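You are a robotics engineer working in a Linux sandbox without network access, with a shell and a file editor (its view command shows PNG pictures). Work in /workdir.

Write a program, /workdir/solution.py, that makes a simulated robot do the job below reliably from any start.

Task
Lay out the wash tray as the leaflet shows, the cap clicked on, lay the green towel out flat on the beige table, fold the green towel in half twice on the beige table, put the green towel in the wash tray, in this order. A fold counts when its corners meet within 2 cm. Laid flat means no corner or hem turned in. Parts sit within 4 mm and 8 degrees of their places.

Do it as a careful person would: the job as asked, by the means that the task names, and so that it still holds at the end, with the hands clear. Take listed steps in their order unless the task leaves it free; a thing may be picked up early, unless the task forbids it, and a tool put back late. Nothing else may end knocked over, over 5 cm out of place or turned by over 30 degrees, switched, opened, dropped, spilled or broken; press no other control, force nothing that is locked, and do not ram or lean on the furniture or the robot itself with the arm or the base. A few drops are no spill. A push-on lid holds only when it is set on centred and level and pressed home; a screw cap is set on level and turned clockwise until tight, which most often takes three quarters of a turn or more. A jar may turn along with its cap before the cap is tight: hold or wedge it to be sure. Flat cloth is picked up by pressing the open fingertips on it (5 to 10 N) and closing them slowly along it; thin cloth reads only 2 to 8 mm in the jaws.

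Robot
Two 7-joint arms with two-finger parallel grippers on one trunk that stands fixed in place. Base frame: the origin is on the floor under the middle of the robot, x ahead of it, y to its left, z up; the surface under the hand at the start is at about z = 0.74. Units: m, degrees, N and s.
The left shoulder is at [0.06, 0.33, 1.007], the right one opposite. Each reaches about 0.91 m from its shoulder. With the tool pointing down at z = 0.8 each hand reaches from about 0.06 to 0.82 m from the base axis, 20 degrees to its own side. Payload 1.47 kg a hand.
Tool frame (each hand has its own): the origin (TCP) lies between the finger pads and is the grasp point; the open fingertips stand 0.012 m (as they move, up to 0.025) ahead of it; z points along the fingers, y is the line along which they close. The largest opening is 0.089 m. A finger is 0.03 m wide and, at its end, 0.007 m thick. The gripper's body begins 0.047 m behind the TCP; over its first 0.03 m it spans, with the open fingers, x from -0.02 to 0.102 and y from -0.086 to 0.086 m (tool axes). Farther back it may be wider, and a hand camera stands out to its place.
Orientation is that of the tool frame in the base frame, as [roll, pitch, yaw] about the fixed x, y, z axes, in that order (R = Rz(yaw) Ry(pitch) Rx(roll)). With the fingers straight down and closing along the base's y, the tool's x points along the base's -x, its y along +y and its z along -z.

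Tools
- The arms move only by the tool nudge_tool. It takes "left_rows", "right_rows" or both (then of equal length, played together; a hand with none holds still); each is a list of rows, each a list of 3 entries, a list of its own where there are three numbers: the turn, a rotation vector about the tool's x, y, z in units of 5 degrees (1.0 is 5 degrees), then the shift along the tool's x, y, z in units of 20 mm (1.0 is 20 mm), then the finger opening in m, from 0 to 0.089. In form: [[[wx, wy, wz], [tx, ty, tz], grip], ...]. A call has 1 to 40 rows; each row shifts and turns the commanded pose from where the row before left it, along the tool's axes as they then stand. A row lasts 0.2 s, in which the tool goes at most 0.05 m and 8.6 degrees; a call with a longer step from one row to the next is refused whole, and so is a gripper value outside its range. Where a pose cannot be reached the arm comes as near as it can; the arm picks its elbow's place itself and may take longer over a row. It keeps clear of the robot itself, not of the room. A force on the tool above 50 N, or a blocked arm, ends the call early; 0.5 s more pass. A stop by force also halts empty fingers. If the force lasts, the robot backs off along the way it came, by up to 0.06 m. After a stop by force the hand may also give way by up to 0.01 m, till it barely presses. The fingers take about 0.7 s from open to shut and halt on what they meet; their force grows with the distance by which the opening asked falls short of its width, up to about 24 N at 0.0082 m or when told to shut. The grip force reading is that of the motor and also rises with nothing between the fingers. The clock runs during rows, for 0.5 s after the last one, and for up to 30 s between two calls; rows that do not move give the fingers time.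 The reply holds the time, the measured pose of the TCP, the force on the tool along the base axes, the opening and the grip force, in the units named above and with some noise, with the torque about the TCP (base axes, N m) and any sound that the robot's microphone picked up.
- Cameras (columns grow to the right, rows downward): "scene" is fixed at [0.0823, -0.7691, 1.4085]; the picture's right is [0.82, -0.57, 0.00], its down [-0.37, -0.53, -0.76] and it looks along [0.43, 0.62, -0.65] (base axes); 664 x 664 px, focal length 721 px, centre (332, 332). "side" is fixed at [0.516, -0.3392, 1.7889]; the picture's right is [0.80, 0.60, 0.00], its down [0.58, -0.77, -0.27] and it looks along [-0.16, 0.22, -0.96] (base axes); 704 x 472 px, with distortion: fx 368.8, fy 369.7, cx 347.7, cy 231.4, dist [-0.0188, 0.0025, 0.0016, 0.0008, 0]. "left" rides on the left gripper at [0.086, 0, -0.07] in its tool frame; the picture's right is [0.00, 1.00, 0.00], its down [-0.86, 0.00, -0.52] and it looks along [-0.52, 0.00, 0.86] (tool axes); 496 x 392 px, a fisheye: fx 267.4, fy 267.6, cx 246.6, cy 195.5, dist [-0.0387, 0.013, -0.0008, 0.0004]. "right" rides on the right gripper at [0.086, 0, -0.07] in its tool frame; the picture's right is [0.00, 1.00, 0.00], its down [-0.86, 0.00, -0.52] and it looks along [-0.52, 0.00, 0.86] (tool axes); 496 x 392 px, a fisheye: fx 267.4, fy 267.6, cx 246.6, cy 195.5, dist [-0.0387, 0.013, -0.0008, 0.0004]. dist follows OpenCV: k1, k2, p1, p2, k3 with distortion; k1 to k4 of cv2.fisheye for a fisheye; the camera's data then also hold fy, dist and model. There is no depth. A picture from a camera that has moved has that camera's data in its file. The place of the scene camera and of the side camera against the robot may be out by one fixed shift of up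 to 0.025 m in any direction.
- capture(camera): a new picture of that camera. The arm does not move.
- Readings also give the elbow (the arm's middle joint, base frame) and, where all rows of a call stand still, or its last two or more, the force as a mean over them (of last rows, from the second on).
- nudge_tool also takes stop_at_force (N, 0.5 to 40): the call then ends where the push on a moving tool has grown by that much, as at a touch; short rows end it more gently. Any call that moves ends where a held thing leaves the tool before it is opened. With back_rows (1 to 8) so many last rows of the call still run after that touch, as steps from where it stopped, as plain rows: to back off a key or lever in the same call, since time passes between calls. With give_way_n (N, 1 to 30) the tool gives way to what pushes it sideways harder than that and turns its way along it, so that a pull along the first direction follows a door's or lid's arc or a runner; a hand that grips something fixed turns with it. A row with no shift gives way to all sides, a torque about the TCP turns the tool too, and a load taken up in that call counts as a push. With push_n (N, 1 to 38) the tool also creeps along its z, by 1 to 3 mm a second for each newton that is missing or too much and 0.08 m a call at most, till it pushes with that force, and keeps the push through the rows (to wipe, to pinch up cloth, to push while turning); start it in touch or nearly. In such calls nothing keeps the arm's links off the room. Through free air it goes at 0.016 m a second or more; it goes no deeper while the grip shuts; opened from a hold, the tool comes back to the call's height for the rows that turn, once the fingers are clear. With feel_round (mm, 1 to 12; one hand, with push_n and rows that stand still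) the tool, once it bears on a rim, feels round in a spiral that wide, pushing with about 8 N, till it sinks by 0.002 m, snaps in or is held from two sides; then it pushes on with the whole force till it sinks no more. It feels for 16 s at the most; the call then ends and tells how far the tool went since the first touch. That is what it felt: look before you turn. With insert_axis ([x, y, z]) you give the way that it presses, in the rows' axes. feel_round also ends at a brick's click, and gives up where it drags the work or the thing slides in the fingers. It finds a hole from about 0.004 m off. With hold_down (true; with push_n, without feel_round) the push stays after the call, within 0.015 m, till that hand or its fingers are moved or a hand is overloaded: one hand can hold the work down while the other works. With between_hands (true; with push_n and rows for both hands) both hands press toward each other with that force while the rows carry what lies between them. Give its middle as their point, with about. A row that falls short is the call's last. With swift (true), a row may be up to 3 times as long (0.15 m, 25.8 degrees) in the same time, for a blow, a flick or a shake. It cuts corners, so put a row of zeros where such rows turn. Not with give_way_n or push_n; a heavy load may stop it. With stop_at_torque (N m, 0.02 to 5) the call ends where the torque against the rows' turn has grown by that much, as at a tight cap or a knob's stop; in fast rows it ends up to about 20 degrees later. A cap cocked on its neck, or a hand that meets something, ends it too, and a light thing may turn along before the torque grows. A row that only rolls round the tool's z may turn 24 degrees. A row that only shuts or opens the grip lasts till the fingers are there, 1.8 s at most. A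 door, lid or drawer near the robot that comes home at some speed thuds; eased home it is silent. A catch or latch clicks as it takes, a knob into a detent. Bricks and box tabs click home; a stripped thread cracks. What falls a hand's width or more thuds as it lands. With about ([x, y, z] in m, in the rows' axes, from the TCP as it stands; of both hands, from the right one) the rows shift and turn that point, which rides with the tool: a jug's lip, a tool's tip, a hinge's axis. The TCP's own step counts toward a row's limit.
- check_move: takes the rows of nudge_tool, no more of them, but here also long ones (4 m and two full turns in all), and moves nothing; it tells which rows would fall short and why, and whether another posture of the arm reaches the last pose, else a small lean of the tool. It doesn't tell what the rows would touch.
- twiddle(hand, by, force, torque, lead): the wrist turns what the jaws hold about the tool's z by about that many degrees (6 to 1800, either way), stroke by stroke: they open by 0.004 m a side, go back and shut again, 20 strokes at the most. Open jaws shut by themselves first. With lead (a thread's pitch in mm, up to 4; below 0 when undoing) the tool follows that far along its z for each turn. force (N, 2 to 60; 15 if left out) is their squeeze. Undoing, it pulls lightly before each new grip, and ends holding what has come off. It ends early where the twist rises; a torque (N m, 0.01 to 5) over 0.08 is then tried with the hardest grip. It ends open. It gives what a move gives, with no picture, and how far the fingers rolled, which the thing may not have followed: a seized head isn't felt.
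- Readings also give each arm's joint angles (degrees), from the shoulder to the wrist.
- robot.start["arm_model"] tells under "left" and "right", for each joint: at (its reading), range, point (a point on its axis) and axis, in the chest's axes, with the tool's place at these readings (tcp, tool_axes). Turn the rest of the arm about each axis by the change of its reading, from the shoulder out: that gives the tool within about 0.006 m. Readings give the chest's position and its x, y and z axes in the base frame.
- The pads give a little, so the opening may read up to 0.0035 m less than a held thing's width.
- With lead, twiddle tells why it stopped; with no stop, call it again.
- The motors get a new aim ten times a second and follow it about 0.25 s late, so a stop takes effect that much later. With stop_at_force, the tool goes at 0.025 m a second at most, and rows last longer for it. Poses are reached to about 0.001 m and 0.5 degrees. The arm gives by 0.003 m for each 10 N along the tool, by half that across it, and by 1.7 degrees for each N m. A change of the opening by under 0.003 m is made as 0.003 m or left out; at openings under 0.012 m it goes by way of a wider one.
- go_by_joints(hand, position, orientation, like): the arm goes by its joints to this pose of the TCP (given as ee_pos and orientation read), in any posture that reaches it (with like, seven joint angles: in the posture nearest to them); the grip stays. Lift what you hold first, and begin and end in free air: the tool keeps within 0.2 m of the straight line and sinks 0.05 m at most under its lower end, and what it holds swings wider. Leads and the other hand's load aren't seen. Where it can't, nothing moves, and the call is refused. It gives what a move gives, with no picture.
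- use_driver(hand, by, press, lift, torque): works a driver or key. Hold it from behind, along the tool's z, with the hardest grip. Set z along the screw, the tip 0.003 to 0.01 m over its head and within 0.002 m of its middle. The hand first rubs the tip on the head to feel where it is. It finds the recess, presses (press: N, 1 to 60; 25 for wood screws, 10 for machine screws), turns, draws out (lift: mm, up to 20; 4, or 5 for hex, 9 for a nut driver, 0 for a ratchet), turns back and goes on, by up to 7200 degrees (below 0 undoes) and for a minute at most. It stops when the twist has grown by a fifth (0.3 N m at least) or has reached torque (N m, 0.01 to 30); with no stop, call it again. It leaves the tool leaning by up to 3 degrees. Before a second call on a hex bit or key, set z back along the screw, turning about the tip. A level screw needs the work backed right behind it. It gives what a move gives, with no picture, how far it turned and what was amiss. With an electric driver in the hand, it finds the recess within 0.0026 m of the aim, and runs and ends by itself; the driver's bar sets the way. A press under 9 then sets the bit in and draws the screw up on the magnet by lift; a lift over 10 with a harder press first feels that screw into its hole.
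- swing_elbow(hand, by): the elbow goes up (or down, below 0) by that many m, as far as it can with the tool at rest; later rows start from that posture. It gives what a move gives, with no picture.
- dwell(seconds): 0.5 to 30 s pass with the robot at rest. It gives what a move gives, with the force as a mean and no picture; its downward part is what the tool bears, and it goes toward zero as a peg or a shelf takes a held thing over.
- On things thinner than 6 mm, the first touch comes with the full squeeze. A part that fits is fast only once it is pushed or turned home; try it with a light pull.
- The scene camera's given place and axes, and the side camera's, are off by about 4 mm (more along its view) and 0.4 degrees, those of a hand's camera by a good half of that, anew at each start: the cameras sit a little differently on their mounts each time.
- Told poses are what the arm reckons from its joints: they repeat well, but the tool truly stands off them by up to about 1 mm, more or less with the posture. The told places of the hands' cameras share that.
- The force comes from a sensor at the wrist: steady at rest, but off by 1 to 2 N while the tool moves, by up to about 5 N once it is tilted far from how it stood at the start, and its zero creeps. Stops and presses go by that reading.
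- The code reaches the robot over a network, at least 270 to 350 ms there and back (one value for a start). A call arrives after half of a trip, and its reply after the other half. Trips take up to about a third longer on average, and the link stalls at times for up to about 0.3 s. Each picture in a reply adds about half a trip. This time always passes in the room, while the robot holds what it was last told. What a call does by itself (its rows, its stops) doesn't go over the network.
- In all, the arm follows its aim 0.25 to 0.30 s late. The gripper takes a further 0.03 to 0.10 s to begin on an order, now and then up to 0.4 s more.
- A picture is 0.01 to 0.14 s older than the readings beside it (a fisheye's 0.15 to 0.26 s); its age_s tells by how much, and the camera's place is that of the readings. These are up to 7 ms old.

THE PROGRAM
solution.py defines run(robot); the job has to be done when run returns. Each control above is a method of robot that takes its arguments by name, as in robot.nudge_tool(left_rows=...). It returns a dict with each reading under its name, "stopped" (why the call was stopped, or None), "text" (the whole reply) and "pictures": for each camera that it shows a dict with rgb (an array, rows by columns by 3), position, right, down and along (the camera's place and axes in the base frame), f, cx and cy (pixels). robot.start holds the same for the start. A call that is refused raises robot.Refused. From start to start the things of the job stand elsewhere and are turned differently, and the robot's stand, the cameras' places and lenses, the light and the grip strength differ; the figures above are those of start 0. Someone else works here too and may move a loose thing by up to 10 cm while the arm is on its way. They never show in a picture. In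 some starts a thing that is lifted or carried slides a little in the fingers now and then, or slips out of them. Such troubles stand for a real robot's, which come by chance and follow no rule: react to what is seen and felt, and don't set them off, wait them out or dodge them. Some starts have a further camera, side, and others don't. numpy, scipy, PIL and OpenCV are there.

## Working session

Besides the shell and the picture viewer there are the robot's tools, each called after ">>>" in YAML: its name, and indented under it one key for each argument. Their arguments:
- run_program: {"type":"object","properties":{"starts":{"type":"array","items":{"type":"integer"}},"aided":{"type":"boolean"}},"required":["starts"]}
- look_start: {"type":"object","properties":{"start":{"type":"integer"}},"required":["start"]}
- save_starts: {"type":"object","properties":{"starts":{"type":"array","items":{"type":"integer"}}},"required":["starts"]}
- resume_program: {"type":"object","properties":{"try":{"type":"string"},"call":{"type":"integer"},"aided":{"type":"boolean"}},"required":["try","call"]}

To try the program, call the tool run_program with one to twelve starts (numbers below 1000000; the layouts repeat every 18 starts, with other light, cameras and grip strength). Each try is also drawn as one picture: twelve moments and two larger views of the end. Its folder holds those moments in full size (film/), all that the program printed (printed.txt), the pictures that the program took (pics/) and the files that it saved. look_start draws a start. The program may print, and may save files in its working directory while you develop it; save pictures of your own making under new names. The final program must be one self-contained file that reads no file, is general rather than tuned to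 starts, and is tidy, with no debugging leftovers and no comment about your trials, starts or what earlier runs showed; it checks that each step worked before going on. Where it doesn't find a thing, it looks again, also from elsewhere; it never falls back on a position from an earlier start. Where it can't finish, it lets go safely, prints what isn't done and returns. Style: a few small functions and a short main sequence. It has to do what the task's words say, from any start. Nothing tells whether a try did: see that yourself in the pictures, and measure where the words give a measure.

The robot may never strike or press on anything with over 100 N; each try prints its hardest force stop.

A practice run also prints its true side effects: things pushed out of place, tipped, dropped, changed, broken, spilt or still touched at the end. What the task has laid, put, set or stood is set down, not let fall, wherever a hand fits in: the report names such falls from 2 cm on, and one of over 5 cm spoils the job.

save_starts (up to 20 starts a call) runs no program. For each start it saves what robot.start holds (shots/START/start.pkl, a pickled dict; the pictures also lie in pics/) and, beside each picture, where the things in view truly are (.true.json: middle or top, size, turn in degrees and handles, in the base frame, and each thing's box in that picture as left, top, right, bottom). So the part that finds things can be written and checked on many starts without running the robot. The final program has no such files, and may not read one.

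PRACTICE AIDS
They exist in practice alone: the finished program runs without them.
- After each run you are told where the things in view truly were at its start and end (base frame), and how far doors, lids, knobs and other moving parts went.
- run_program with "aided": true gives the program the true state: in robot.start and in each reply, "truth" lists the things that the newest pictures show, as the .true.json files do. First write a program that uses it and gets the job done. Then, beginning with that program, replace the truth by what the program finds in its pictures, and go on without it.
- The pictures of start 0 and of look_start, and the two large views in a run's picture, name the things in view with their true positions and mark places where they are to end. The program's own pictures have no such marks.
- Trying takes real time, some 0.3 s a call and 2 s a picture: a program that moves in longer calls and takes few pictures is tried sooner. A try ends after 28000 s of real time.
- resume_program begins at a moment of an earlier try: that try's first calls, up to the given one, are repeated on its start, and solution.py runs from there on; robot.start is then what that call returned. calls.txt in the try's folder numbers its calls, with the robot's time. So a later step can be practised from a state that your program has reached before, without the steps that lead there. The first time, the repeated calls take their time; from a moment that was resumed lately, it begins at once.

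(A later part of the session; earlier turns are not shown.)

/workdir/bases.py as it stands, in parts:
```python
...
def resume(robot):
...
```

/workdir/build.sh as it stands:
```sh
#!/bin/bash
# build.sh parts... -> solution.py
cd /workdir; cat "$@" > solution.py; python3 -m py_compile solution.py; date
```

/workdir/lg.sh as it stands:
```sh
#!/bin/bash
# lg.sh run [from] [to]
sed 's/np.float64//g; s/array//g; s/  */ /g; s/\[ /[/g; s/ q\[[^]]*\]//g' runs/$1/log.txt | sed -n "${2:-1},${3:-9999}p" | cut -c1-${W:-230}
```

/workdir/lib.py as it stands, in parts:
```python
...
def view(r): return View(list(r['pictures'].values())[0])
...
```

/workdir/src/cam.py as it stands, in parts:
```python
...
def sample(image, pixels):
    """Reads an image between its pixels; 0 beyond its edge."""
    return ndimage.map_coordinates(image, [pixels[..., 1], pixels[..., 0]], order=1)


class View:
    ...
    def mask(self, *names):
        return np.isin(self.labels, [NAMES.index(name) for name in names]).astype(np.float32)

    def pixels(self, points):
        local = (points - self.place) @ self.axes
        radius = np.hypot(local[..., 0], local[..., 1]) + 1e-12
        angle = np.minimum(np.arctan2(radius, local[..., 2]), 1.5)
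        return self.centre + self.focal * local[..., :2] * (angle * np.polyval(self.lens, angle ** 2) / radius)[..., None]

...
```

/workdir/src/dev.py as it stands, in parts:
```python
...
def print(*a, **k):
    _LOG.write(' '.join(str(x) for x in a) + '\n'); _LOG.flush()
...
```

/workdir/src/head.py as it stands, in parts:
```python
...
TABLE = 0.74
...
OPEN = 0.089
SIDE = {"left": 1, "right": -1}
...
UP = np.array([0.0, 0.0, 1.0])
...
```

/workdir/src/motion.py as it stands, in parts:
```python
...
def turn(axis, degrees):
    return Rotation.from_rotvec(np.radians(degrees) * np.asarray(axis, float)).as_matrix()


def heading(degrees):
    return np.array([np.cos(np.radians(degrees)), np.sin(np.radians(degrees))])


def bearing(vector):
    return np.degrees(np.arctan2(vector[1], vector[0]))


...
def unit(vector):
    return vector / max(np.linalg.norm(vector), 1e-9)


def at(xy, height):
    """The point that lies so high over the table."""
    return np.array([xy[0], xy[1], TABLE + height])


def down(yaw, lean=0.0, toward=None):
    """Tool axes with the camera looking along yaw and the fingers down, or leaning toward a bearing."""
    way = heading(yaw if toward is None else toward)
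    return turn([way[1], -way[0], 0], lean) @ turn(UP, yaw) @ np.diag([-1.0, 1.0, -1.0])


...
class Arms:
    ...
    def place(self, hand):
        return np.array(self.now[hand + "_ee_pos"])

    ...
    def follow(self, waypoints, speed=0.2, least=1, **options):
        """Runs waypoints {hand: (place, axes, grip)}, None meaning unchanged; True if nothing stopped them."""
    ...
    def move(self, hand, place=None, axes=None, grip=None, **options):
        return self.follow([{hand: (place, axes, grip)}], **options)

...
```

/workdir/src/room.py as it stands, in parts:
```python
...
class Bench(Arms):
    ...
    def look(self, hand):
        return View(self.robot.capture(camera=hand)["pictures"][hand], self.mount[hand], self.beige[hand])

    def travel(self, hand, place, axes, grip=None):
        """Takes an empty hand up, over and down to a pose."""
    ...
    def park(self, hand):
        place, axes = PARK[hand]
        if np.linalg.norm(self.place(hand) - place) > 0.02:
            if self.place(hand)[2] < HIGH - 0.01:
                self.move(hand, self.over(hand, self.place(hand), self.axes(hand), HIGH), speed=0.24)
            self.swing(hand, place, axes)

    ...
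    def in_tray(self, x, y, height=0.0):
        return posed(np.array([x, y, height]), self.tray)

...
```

```bash
cd /workdir; ls -lt --time-style=full-iso runs | head -4; for r in $(ls -t runs | head -2); do echo == $r; W=260 ./lg.sh $r; done
```

```text
total 144
drwxr-xr-x 4 agent agent 4096 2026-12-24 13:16:44.943211011 +0000 011_start11
drwxr-xr-x 4 agent agent 4096 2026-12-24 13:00:26.923169759 +0000 010_start3
drwxr-xr-x 4 agent agent 4096 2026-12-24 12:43:44.603127483 +0000 009_start3
== 011_start11
 TRUE towel [[0.426, 0.044, 0.743], [0.371, -0.03, 0.75], [0.455, 0.159, 0.743], [0.519, -0.002, 0.745]] 0.81 0.23 
 #1 capture scene real 598 took 1.3
 #2 494.2 (1.6) dwell {'seconds': 0.5} 
base 11 [0.4959 -0.3882 0. 0.05 ]
 #3 496.9 (3.2) go_by r [0.4656, -0.0081, 1.0603] F[0.2, 0.6, 0.0] g44.9/0 
 #4 498.5 (1.9) nudge r [0.4657, -0.008, 1.0602] F[0.3, 0.6, -0.1] g88.8/0 
 #5 capture right real 607 took 1.6
 #6 capture scene real 609 took 1.7
yaws right [((46.02662753790776), 0), ((159.5357193222681), 180)]
yaws left [((305.89775378755945), 0), ((125.88951335815955), 180)]
out {'right': (-115.5744447720994), 'left': (-56.77484470069117)} {'right': 0, 'left': 180}
 #7 503.1 (4.1) go_by r [0.3582, -0.0569, 1.0102] F[0.3, 0.1, 0.0] g88.8/0 
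 #8 504.8 (2.2) nudge r [0.3579, -0.0574, 0.8398] F[0.2, 0.2, 0.0] g40.0/0 
 #9 506.0 (2.1) nudge r [0.3785, -0.0137, 0.8006] F[0.3, 0.0, -0.1] g40.0/0 
 #10 508.5 (8.1) nudge {'stop_at_force': 3} r [0.3792, -0.0132, 0.7705] F[0.4, 0.5, 1.7] g40.0/1 STOP
 TRUE towel [[0.426, 0.044, 0.743], [0.363, -0.027, 0.743], [0.455, 0.159, 0.743], [0.519, -0.002, 0.745]] 0.81 0.24 
 #11 509.8 (4.8) nudge {'push_n': 7} r [0.3794, -0.0132, 0.7693] F[-0.11, -0.27, 3.6] g40.0/0 
 #12 512.9 (13.5) nudge {'push_n': 7} r [0.3798, -0.0121, 0.7695] F[-0.99, 0.18, 7.05] g9.6/28 
 TRUE towel [[0.428, 0.045, 0.743], [0.37, -0.03, 0.743], [0.455, 0.159, 0.743], [0.519, -0.002, 0.745]] 0.81 0.23 
 #13 517.5 (18.4) go_by l [0.5191, -0.0021, 1.0095] F[-0.2, 0.4, 0.2] g88.8/0 
 #14 520.0 (8.5) nudge l [0.5186, -0.0021, 0.8409] F[-0.2, 0.3, -0.1] g40.4/0 
 #15 521.3 (4.8) nudge l [0.5092, 0.0126, 0.7956] F[0.0, 0.5, 0.1] g40.4/0 
 TRUE towel [[0.428, 0.045, 0.743], [0.37, -0.03, 0.743], [0.455, 0.159, 0.743], [0.519, -0.002, 0.744]] 0.81 0.23 
 #16 523.5 (8.6) nudge {'stop_at_force': 3} l [0.5104, 0.0126, 0.7727] F[0.0, 0.4, 2.1] g40.4/0 STOP
 TRUE towel [[0.428, 0.045, 0.743], [0.369, -0.029, 0.744], [0.455, 0.159, 0.743], [0.53, -0.002, 0.744]] 0.81 0.23 
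 #17 524.8 (4.8) nudge {'push_n': 7} l [0.51, 0.0126, 0.7712] F[0.14, 0.51, 3.91] g40.4/1 
 #18 528.1 (14.4) nudge {'push_n': 7} l [0.5106, 0.0117, 0.7709] F[-0.95, -0.21, 6.62] g4.4/28 
 TRUE towel [[0.428, 0.043, 0.743], [0.369, -0.029, 0.744], [0.456, 0.159, 0.743], [0.529, -0.009, 0.743]] 0.811 0.22 
 #19 capture scene real 706 took 3.4
 #20 530.3 (8.6) nudge l [0.5091, 0.0129, 0.8663] F[-0.2, 0.4, -0.4] g4.0/28 r [0.3804, -0.0124, 0.8696] F[0.5, 0.0, -0.6] g9.2/26 
 TRUE towel [[0.432, 0.002, 0.776], [0.371, -0.033, 0.847], [0.425, 0.152, 0.775], [0.524, -0.007, 0.831]] 0.884 0.21 
 #21 535.6 (26.8) nudge l [0.4445, 0.1403, 1.0789] F[0.0, 0.2, -0.1] g3.2/28 r [0.4453, -0.1582, 1.079] F[0.1, 0.2, -0.6] g7.2/20 
 TRUE towel [[0.451, -0.154, 0.972], [0.445, -0.181, 1.054], [0.395, -0.05, 0.954], [0.444, 0.161, 1.04]] 1.09 0.25 
 #22 capture scene real 745 took 3.3
 TRUE towel [[0.45, -0.153, 0.974], [0.445, -0.181, 1.055], [0.395, -0.051, 0.955], [0.444, 0.161, 1.04]] 1.091 0.25 
 #23 540.3 (18.6) nudge {'stop_at_force': 3} l [0.4443, 0.2117, 1.0805] F[0.0, -2.1, -0.1] g3.2/28 r [0.4452, -0.2274, 1.0787] F[0.2, 2.7, -0.4] g7.2/20 STOP
 TRUE towel [[0.446, -0.144, 0.943], [0.445, -0.251, 1.054], [0.352, 0.046, 0.985], [0.444, 0.231, 1.04]] 1.089 0.21 
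span 0.43910461168154447
 #24 capture scene real 767 took 3.1
 TRUE towel [[0.446, -0.144, 0.943], [0.445, -0.251, 1.054], [0.358, 0.054, 0.975], [0.444, 0.231, 1.04]] 1.089 0.2 
 #25 capture left real 771 took 4.3
 TRUE towel [[0.448, -0.144, 0.943], [0.445, -0.251, 1.054], [0.359, 0.065, 0.968], [0.444, 0.231, 1.04]] 1.089 0.21 
 #26 capture right real 777 took 5.4
 TRUE towel [[0.445, -0.144, 0.943], [0.445, -0.251, 1.054], [0.355, 0.063, 0.972], [0.444, 0.231, 1.04]] 1.089 0.21 
 #27 547.6 (27.9) nudge l [0.6569, 0.1823, 0.7721] F[-0.3, 0.2, 0.5] g3.2/28 r [0.656, -0.2185, 0.7744] F[-0.8, 0.4, 3.5] g7.2/21 heard: thud
 TRUE towel [[0.551, -0.18, 0.744], [0.655, -0.242, 0.75], [0.474, 0.069, 0.764], [0.645, 0.202, 0.742]] 0.784 0.45 
 #28 capture scene real 808 took 3.3
 TRUE towel [[0.551, -0.18, 0.744], [0.655, -0.242, 0.75], [0.474, 0.068, 0.765], [0.645, 0.202, 0.742]] 0.784 0.45 
 #29 551.0 (13.3) nudge l [0.6569, 0.1824, 0.7723] F[-0.13, 0.44, 0.29] g40.4/0 r [0.6559, -0.2179, 0.7752] F[-0.01, 0.05, 0.21] g39.6/0 
 TRUE towel [[0.551, -0.18, 0.745], [0.664, -0.243, 0.762], [0.47, 0.071, 0.748], [0.639, 0.202, 0.746]] 0.788 0.5 
 #30 552.8 (5.4) nudge l [0.6576, 0.1818, 0.8925] F[-0.4, 0.7, 0.3] g40.4/0 r [0.6548, -0.2185, 0.8926] F[0.3, 0.1, -0.1] g39.6/0 
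 TRUE towel [[0.551, -0.179, 0.746], [0.666, -0.245, 0.76], [0.47, 0.071, 0.748], [0.641, 0.202, 0.745]] 0.787 0.52 
 #31 554.4 (1.9) nudge l [0.6567, 0.1818, 1.0102] F[-0.1, 0.5, 0.2] g40.4/0 
 TRUE towel [[0.551, -0.179, 0.746], [0.666, -0.245, 0.761], [0.47, 0.071, 0.748], [0.641, 0.202, 0.745]] 0.788 0.52 
 #32 560.6 (6.5) go_by l [0.3593, 0.4, 1.0999] F[0.1, 0.4, 0.3] g40.4/0 
 #33 562.3 (2.5) nudge r [0.6546, -0.2186, 1.0112] F[-0.2, -0.1, 0.2] g39.6/0 
 #34 564.6 (2.9) go_by r [0.4649, -0.0075, 1.0599] F[0.1, 0.4, -0.3] g39.6/0 
 #35 566.2 (1.6) nudge r [0.4663, -0.0094, 1.0598] F[0.2, 0.3, -0.3] g88.8/0 
 #36 capture right real 844 took 2.1
 #37 capture scene real 846 took 1.8
dists [(0.133), (0.372), (0.215), (0.391), (0.263), (0.448)]
== 010_start3
 TRUE towel [[0.359, 0.021, 0.743], [0.316, -0.07, 0.749], [0.361, 0.155, 0.746], [0.468, -0.001, 0.743]] 0.805 0.25 
 #1 capture scene real 445 took 2.0
 #2 377.9 (1.7) dwell {'seconds': 0.5} 
base 3 [0.3966 -0.3899 0. 0.3511]
 #3 381.3 (4.9) go_by r [0.3631, -0.0094, 1.06] F[0.0, -0.2, -0.1] g44.4/0 
 #4 383.0 (2.0) nudge r [0.3655, -0.0105, 1.06] F[-0.1, -0.3, -0.1] g88.9/0 
 #5 capture right real 455 took 2.1
 #6 capture scene real 458 took 2.2
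yaws right [((44.54520473810399), 0), ((153.23841502732773), 180)]
yaws left [((129.06776854205103), 180)]
out {'right': (-107.76326101409838), 'left': (-39.748762264333735)} {'right': 0, 'left': 180}
 #7 387.4 (4.3) go_by r [0.3067, -0.0985, 1.0098] F[-0.3, 0.0, 0.0] g88.9/0 
 #8 389.1 (2.3) nudge r [0.3074, -0.0981, 0.8406] F[0.1, -0.3, 0.3] g39.9/0 
 #9 390.4 (2.7) nudge r [0.3217, -0.0527, 0.7988] F[-0.2, 0.6, 0.4] g39.9/0 
 #10 392.9 (10.4) nudge {'stop_at_force': 3} r [0.3218, -0.0533, 0.7698] F[-0.2, -0.6, 1.3] g39.9/0 STOP
 TRUE towel [[0.359, 0.021, 0.743], [0.322, -0.068, 0.743], [0.361, 0.155, 0.746], [0.467, -0.001, 0.743]] 0.805 0.25 
 #11 394.2 (4.7) nudge {'push_n': 7} r [0.3217, -0.052, 0.7681] F[-0.57, -0.86, 3.9] g40.3/1 
 TRUE towel [[0.359, 0.021, 0.743], [0.322, -0.068, 0.743], [0.361, 0.155, 0.746], [0.468, -0.001, 0.743]] 0.805 0.25 
 #12 397.3 (13.7) nudge {'push_n': 7} r [0.322, -0.0512, 0.7687] F[-1.24, 0.12, 6.89] g7.7/18 
 TRUE towel [[0.359, 0.019, 0.743], [0.321, -0.066, 0.741], [0.361, 0.155, 0.746], [0.467, -0.001, 0.743]] 0.805 0.25 
 #13 401.5 (18.9) go_by l [0.4674, -0.0016, 1.0097] F[0.6, 0.3, 0.4] g61.6/0 
 #14 403.2 (7.9) nudge l [0.4692, -0.0007, 0.841] F[0.7, 0.2, 0.7] g39.5/0 
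 #15 404.6 (6.5) nudge l [0.4533, 0.0109, 0.7925] F[0.8, 0.4, 0.6] g39.5/0 
 TRUE towel [[0.359, 0.019, 0.743], [0.321, -0.066, 0.741], [0.361, 0.155, 0.746], [0.469, -0.001, 0.744]] 0.805 0.25 
 #16 406.8 (12.3) nudge {'stop_at_force': 3} l [0.4537, 0.0105, 0.7712] F[0.8, 0.3, 2.3] g39.5/0 STOP
 TRUE towel [[0.36, 0.018, 0.743], [0.321, -0.065, 0.742], [0.36, 0.157, 0.746], [0.477, 0.002, 0.748]] 0.803 0.25 
 #17 408.1 (7.5) nudge {'push_n': 7} l [0.4539, 0.0104, 0.7698] F[0.23, 0.74, 4.53] g39.9/0 
 TRUE towel [[0.36, 0.018, 0.743], [0.321, -0.065, 0.742], [0.36, 0.157, 0.746], [0.477, 0.001, 0.746]] 0.803 0.25 
 #18 411.0 (16.0) nudge {'push_n': 7} l [0.4548, 0.0099, 0.7703] F[-0.24, -0.1, 6.91] g4.6/28 
 TRUE towel [[0.366, 0.016, 0.743], [0.321, -0.066, 0.742], [0.359, 0.16, 0.746], [0.474, -0.006, 0.753]] 0.803 0.24 
 #19 capture scene real 568 took 3.6
 TRUE towel [[0.366, 0.016, 0.743], [0.321, -0.065, 0.742], [0.359, 0.16, 0.746], [0.474, -0.006, 0.753]] 0.803 0.24 
 #20 413.3 (10.7) nudge l [0.4532, 0.0105, 0.8669] F[0.7, 0.3, 0.4] g3.8/28 r [0.3211, -0.0516, 0.8685] F[-0.3, -0.1, -0.5] g7.7/19 
 TRUE towel [[0.346, -0.071, 0.777], [0.32, -0.067, 0.838], [0.409, 0.166, 0.745], [0.472, -0.006, 0.849]] 0.882 0.26 
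 #21 417.5 (24.5) nudge l [0.3421, 0.1381, 1.0798] F[0.4, 0.0, 0.2] g3.2/27 r [0.3465, -0.1596, 1.0801] F[0.0, 0.0, -0.3] g6.6/18 
 TRUE towel [[0.34, -0.148, 0.945], [0.348, -0.176, 1.05], [0.226, 0.065, 0.907], [0.342, 0.162, 1.062]] 1.093 0.28 
 #22 capture scene real 607 took 3.2
 TRUE towel [[0.347, -0.151, 0.944], [0.348, -0.176, 1.05], [0.222, 0.066, 0.909], [0.342, 0.162, 1.062]] 1.092 0.29 
 #23 422.2 (22.0) nudge {'stop_at_force': 3} l [0.3425, 0.2073, 1.0806] F[0.6, -2.4, 0.4] g3.2/27 r [0.3462, -0.2275, 1.0804] F[-0.4, 2.3, -0.5] g6.6/17 STOP
 TRUE towel [[0.311, -0.125, 0.976], [0.347, -0.243, 1.05], [0.325, 0.066, 0.911], [0.342, 0.231, 1.063]] 1.092 0.22 
span 0.43481578858178555
 #24 capture scene real 632 took 2.7
 TRUE towel [[0.386, -0.129, 0.954], [0.347, -0.243, 1.05], [0.311, 0.066, 0.913], [0.342, 0.231, 1.063]] 1.092 0.26 
 #25 capture left real 636 took 4.7
 TRUE towel [[0.371, -0.131, 0.95], [0.347, -0.243, 1.05], [0.314, 0.066, 0.912], [0.342, 0.231, 1.063]] 1.092 0.25 
 #26 capture right real 641 took 4.9
 TRUE towel [[0.377, -0.13, 0.951], [0.347, -0.243, 1.05], [0.316, 0.066, 0.912], [0.342, 0.231, 1.063]] 1.092 0.25 
 #27 429.3 (26.8) nudge l [0.5543, 0.1834, 0.7727] F[-0.1, -0.2, 2.7] g3.2/28 r [0.557, -0.2193, 0.7733] F[-0.9, 0.3, 1.6] g6.6/17 heard: thud
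 TRUE towel [[0.453, -0.168, 0.743], [0.558, -0.235, 0.743], [0.374, 0.05, 0.748], [0.554, 0.207, 0.755]] 0.786 0.44 
 #28 capture scene real 672 took 3.1
 #29 432.0 (8.3) nudge l [0.5539, 0.184, 0.772] F[0.45, 0.19, 0.91] g39.9/0 r [0.5561, -0.2197, 0.7723] F[-0.49, -0.13, 0.41] g39.9/0 
 TRUE towel [[0.453, -0.168, 0.743], [0.57, -0.238, 0.755], [0.374, 0.05, 0.748], [0.547, 0.203, 0.751]] 0.789 0.47 
 #30 433.7 (4.3) nudge l [0.5527, 0.1838, 0.8916] F[0.5, 0.3, 0.5] g39.9/0 r [0.5556, -0.2194, 0.892] F[-0.7, -0.4, 0.2] g39.9/0 
 #31 435.2 (1.7) nudge l [0.5535, 0.1836, 1.0101] F[0.4, 0.2, 0.2] g39.9/0 
 #32 441.6 (5.7) go_by l [0.36, 0.4003, 1.0995] F[0.8, 0.3, 0.4] g39.9/0 
 #33 443.1 (1.4) nudge r [0.5562, -0.219, 1.0097] F[-0.3, -0.2, -0.6] g39.9/0 
 #34 445.5 (2.8) go_by r [0.3639, -0.01, 1.0599] F[-0.3, -0.5, 0.1] g39.9/0 
 #35 446.6 (1.4) nudge r [0.3641, -0.0103, 1.0605] F[-0.2, -0.5, -0.1] g88.9/0 
 #36 capture right real 699 took 1.7
 #37 capture scene real 701 took 1.7
dists [(0.137), (0.348), (0.231), (0.383), (0.232), (0.442)]
```

```bash
cd /workdir && cat m.py; ls runs/010_start3/pics runs/011_start11/pics | head -40; python3 m.py v/a.png 4 400 runs/010_start3/pics/*_{scene,right,left}.png && python3 m.py v/b.png 4 400 runs/011_start11/pics/*_{scene,right,left}.png
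```

```text
import cv2,numpy as np,sys
# m.py out cols height files...
out=sys.argv[1]; cols=int(sys.argv[2]); H=int(sys.argv[3]); ims=[]
for f in sys.argv[4:]:
    im=cv2.imread(f)
    if im.shape[:2]==(392,496): im=im[::-1,::-1]
    im=cv2.resize(im,None,fx=H/im.shape[0],fy=H/im.shape[0],interpolation=cv2.INTER_AREA if H<im.shape[0] else cv2.INTER_CUBIC)
    cv2.putText(im,f.split('/')[-1][:-4],(5,18),0,0.55,(0,255,255),1); ims.append(im)
rows=[np.hstack(ims[i:i+cols]) for i in range(0,len(ims),cols)]
W=max(r.shape[1] for r in rows)
cv2.imwrite(out,np.vstack([np.pad(r,((0,0),(0,W-r.shape[1]),(0,0))) for r in rows]))
runs/010_start3/pics:
227_scene.json
227_scene.png
231_right.json
231_right.png
232_scene.json
232_scene.png
246_scene.json
246_scene.png
249_scene.json
249_scene.png
251_scene.json
251_scene.png
252_left.json
252_left.png
253_right.json
253_right.png
255_scene.json
255_scene.png
263_right.json
263_right.png
264_scene.json
264_scene.png

runs/011_start11/pics:
278_scene.json
278_scene.png
282_right.json
282_right.png
283_scene.json
283_scene.png
297_scene.json
297_scene.png
300_scene.json
300_scene.png
302_scene.json
302_scene.png
303_left.json
303_left.png
304_right.json
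```

View /workdir/v/b.png

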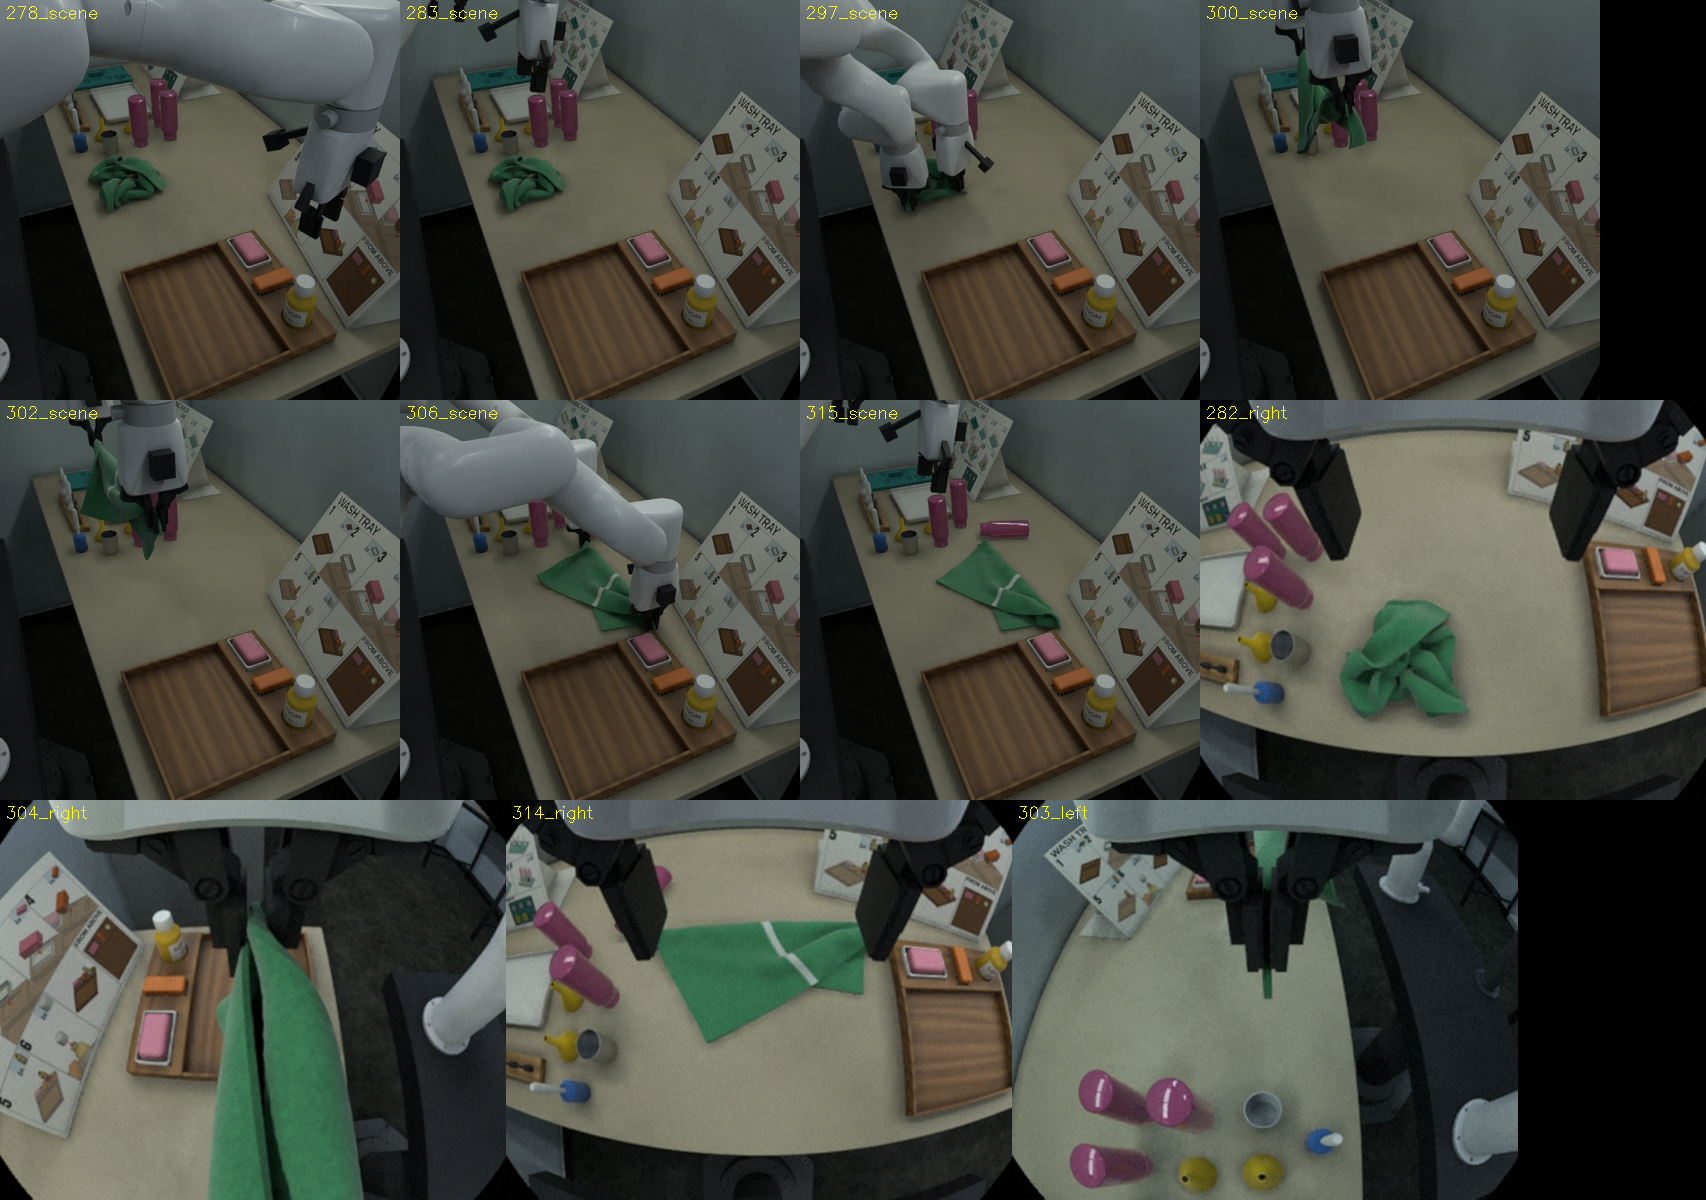

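View /workdir/v/a.png

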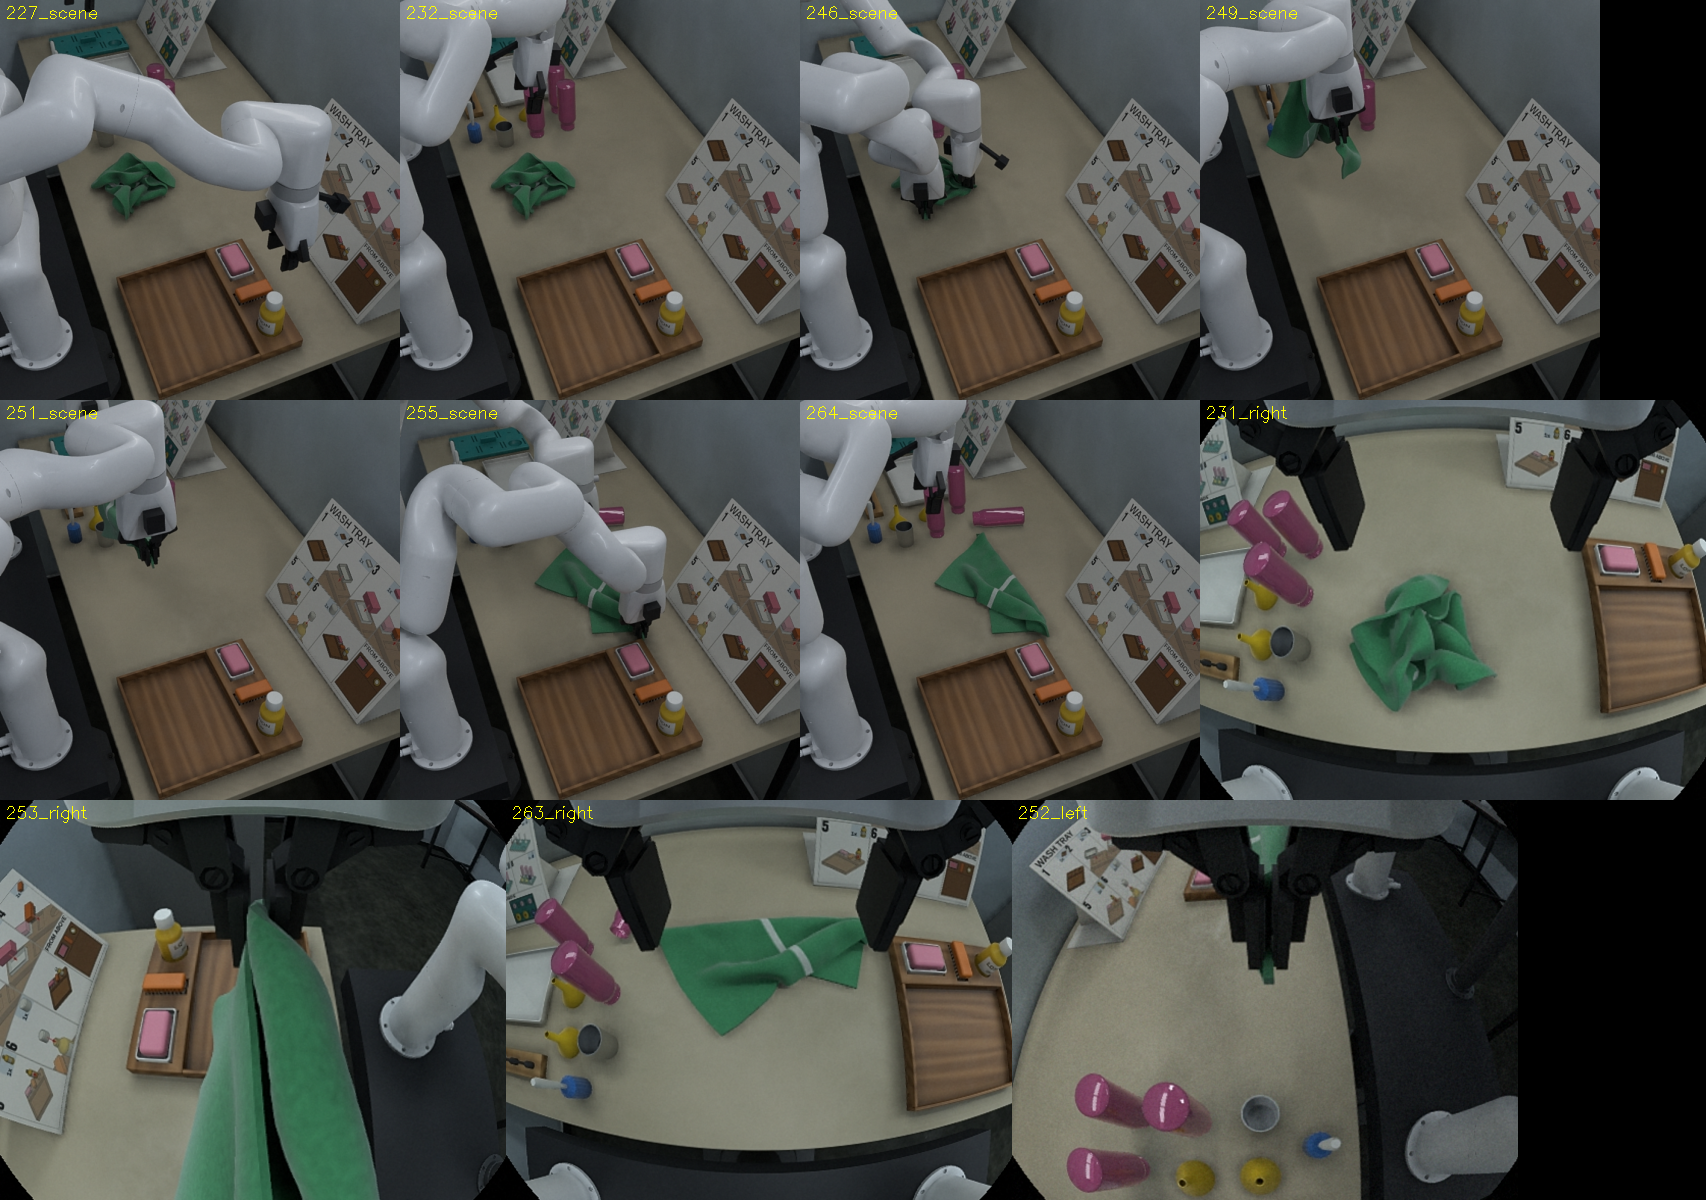

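```bash
cd /workdir && tail -3 runs/011_start11/calls.txt; cat > tw.py <<'E'

def corners(b):
    b.robot.capture(camera='scene')
    return np.array(b.robot.truth['green towel']['own_corners'])

def tf(b, P):
    return (np.asarray(P)[..., :2] - b.tray[:2]) @ turn(UP, b.tray[3])[:2, :2]

def silhouette(view, h=0.005):
    pts = np.moveaxis(np.mgrid[0.1:0.95:0.003, -0.45:0.5:0.003, TABLE + h:TABLE + h + 0.001], 0, -1).reshape(-1, 3)
    return pts[sample(view.mask('green'), view.pixels(pts)) > 0.5][:, :2]

def outward(sil, c):
    near = sil[np.linalg.norm(sil - c[:2], axis=1) < 0.045]
    return bearing(c[:2] - near.mean(0))

def overview(b, y=0.37):
    if b.place('left')[2] < 0.9: b.move('left', b.place(h='left') + 0.1 * UP) if 0 else None
    b.park('left')
    b.travel('right', b.in_tray(-0.02, y, 0.32), down(0, -22), OPEN)
    v = b.look('right'); C = corners(b)
    print('tray frame', tf(b, C).round(3).tolist(), 'dists', [np.linalg.norm(C[i] - C[j]).round(3) for i, j in ((0, 1), (1, 2), (2, 3), (3, 0), (0, 2), (1, 3))])
    return v, C

def pinch(b, spots, gap=0.04, push=7):
    for hand, (xy, yaw) in spots.items():
        b.travel(hand, at(xy, 0.055), down(yaw), gap)
        b.move(hand, at(xy, 0.018), stop_at_force=3)
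    b.follow([{h: (None, None, None) for h in spots}], least=2, push_n=push)
    b.follow([{h: (None, None, 0.0) for h in spots}], least=6, push_n=push)

def release(b, hands, gap=0.04):
    b.follow([{h: (None, None, gap) for h in hands}], least=3)
    b.follow([{h: (b.place(h) + 0.05 * UP, None, None) for h in hands}, {h: (b.place(h) + 0.24 * UP, None, None) for h in hands}], speed=0.22)

def arc(start, end, n=8, rise=0.85, h0=0.03, h1=0.036):
    r = np.linalg.norm(end - start) / 2
    return [at((start + end) / 2 - (end - start) / 2 * np.cos(a), h0 + (h1 - h0) * a / np.pi + rise * r * np.sin(a)) for a in np.linspace(0, np.pi, n + 1)[1:]]
E
cat > eb.py <<'E'
def run(robot):
    import traceback
    try:
        b = resume(robot); T = lambda x, y, h=0: b.in_tray(x, y, h)
        v = b.look('right'); C = corners(b); sil = silhouette(v)
        c = {'right': C[1], 'left': C[2]}
        out = {h: outward(sil, c[h]) for h in c}; fin = {'left': 135, 'right': -135}
        print(out)
        pinch(b, {h: (c[h][:2] - 0.018 * heading(out[h]), out[h]) for h in ('right', 'left')})
        both = lambda x, w, z: {h: (T(x, 0.365 + SIDE[h] * w / 2, z), down(fin[h]), None) for h in SIDE}
        b.follow([{h: (b.place(h) + 0.12 * UP, None, None) for h in SIDE}, both(0.12, 0.33, 0.33)], speed=0.15)
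        b.follow([both(0.12, 0.45, 0.33)], speed=0.025, stop_at_force=2.5)
        d = np.linalg.norm(b.place('left') - b.place('right')); print('span', d); corners(b)
        w = d - 0.004
        b.follow([both(0.15, w, 0.29), both(-0.11, w, 0.045), both(-0.145, w, 0.034)], speed=0.12)
        corners(b); release(b, SIDE); v, C = overview(b)
        # first fold, far edge to near edge, closing along x
        P = tf(b, C); far = {'left': None, 'right': None}; near = {}
        for h in SIDE:
            idx = sorted(np.argsort(-SIDE[h] * P[:, 1])[:2], key=lambda i: P[i, 0]); near[h], far[h] = C[idx[0], :2], C[idx[1], :2]
        along = unit(far['left'] - far['right']); across = unit(far['left'] + far['right'] - near['left'] - near['right'])
        S = {h: far[h] - 0.015 * across - SIDE[h] * 0.018 * along for h in SIDE}; G = {h: near[h] + 0.012 * across - SIDE[h] * 0.018 * along for h in SIDE}
        pinch(b, {h: (S[h], bearing(SIDE[h] * along)) for h in ('right', 'left')})
        paths = {h: arc(S[h], G[h]) for h in SIDE}
        b.follow([{h: (paths[h][k], None, None) for h in SIDE} for k in range(8)], speed=0.1)
        corners(b); b.look('right'); release(b, SIDE); v, C = overview(b)
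        # second fold: left end to right end by the left hand
        sil = tf(b, silhouette(v)); P = tf(b, C)
        L = sil[sil[:, 1] > 0.45]; R = sil[sil[:, 1] < 0.28]
        s = T((L[:, 0].min() + L[:, 0].max()) / 2, np.sort(P[:, 1])[2:].min() - 0.018)[:2]; g = T((R[:, 0].min() + R[:, 0].max()) / 2, np.sort(P[:, 1])[:2].mean() + 0.014)[:2]
        b.park('right')
        pinch(b, {'left': (s, 180)})
        b.follow([{'left': (p, None, None)} for p in arc(s, g, 10, 0.8, 0.03, 0.042)], speed=0.1)
        corners(b); b.look('left'); release(b, ['left']); v, C = overview(b, 0.27)
    except Exception:
        print(traceback.format_exc())
E
./build.sh src/{head,motion,cam,shapes,room,dev}.py bases.py tw.py eb.py
```

```text
269 566.2 s nudge_tool
270 566.5 s capture
271 567.2 s capture
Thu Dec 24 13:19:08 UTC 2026
```

>>> resume_program:
  try: "011_start11"
  call: 271
  aided: true

```text
start 11: the program ran to its end; ended at 701 s after 57 calls; force stops 0; side effects: dr bottle was pushed out of place; picture: runs/012_start11/film.png
truly, at the start (base frame, m): white soap dish middle [0.502, -0.132, 0.749], turned -99.0 degrees; pink soap middle [0.658, 0.016, 0.753], turned -110.0 degrees; orange hand scrubber middle [0.798, 0.063, 0.755], turned 128.0 degrees; yellow lotion bottle middle [0.745, 0.203, 0.793], turned 105.0 degrees; white push cap middle [0.762, -0.02, 0.751], turned -54.0 degrees; green towel middle [0.443, 0.064, 0.765], its own corners [[0.426, 0.044, 0.743], [0.371, -0.03, 0.75], [0.455, 0.159, 0.743], [0.519, -0.002, 0.745]], 23% lying open; beige table top [0.647, 0.183, 0.74], turned 90.0 degrees; wash tray top [0.451, -0.39, 0.746], turned 90.0 degrees; pink fridge bottle middle [0.545, 0.26, 0.815], turned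 90.0 degrees; steel brush cup middle [0.45, 0.25, 0.77], turned -90.0 degrees; pink fridge bottle middle [0.64, 0.26, 0.815], turned 90.0 degrees; short bottle brush middle [0.372, 0.295, 0.806], turned -90.0 degrees; small yellow funnel middle [0.45, 0.34, 0.775], turned 90.0 degrees; pink fridge bottle middle [0.64, 0.35, 0.815], turned 90.0 degrees; small yellow funnel middle [0.545, 0.35, 0.775], turned 90.0 degrees; black funnel peg middle [0.395, 0.425, 0.795], turned -90.0 degrees
truly, at the end (base frame, m): white soap dish middle [0.602, -0.303, 0.769], turned -90.0 degrees; pink soap middle [0.602, -0.303, 0.777], turned -90.0 degrees; orange hand scrubber middle [0.602, -0.396, 0.773], turned 90.0 degrees; yellow lotion bottle middle [0.602, -0.479, 0.801], turned -89.0 degrees; white push cap middle [0.602, -0.479, 0.853], turned -160.0 degrees; green towel middle [0.399, -0.126, 0.755], its own corners [[0.304, -0.199, 0.749], [0.332, -0.207, 0.743], [0.398, -0.232, 0.765], [0.351, -0.242, 0.756]], 28% lying open; beige table top [0.647, 0.183, 0.74], turned 90.0 degrees; wash tray top [0.452, -0.389, 0.746], turned 90.0 degrees; black funnel peg middle [0.395, 0.425, 0.795], turned -90.0 degrees; black funnel peg middle [0.395, 0.48, 0.795], turned -90.0 degrees; short bottle brush middle [0.372, 0.295, 0.806], turned -90.0 degrees; white bottle peg middle [0.395, 0.54, 0.803], turned -90.0 degrees; small yellow funnel middle [0.45, 0.34, 0.775], turned 90.0 degrees; pink fridge bottle middle [0.545, 0.26, 0.815], turned 90.0 degrees; white bottle peg middle [0.395, 0.605, 0.803], turned -90.0 degrees; steel brush cup middle [0.45, 0.25, 0.77], turned -90.0 degrees
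```

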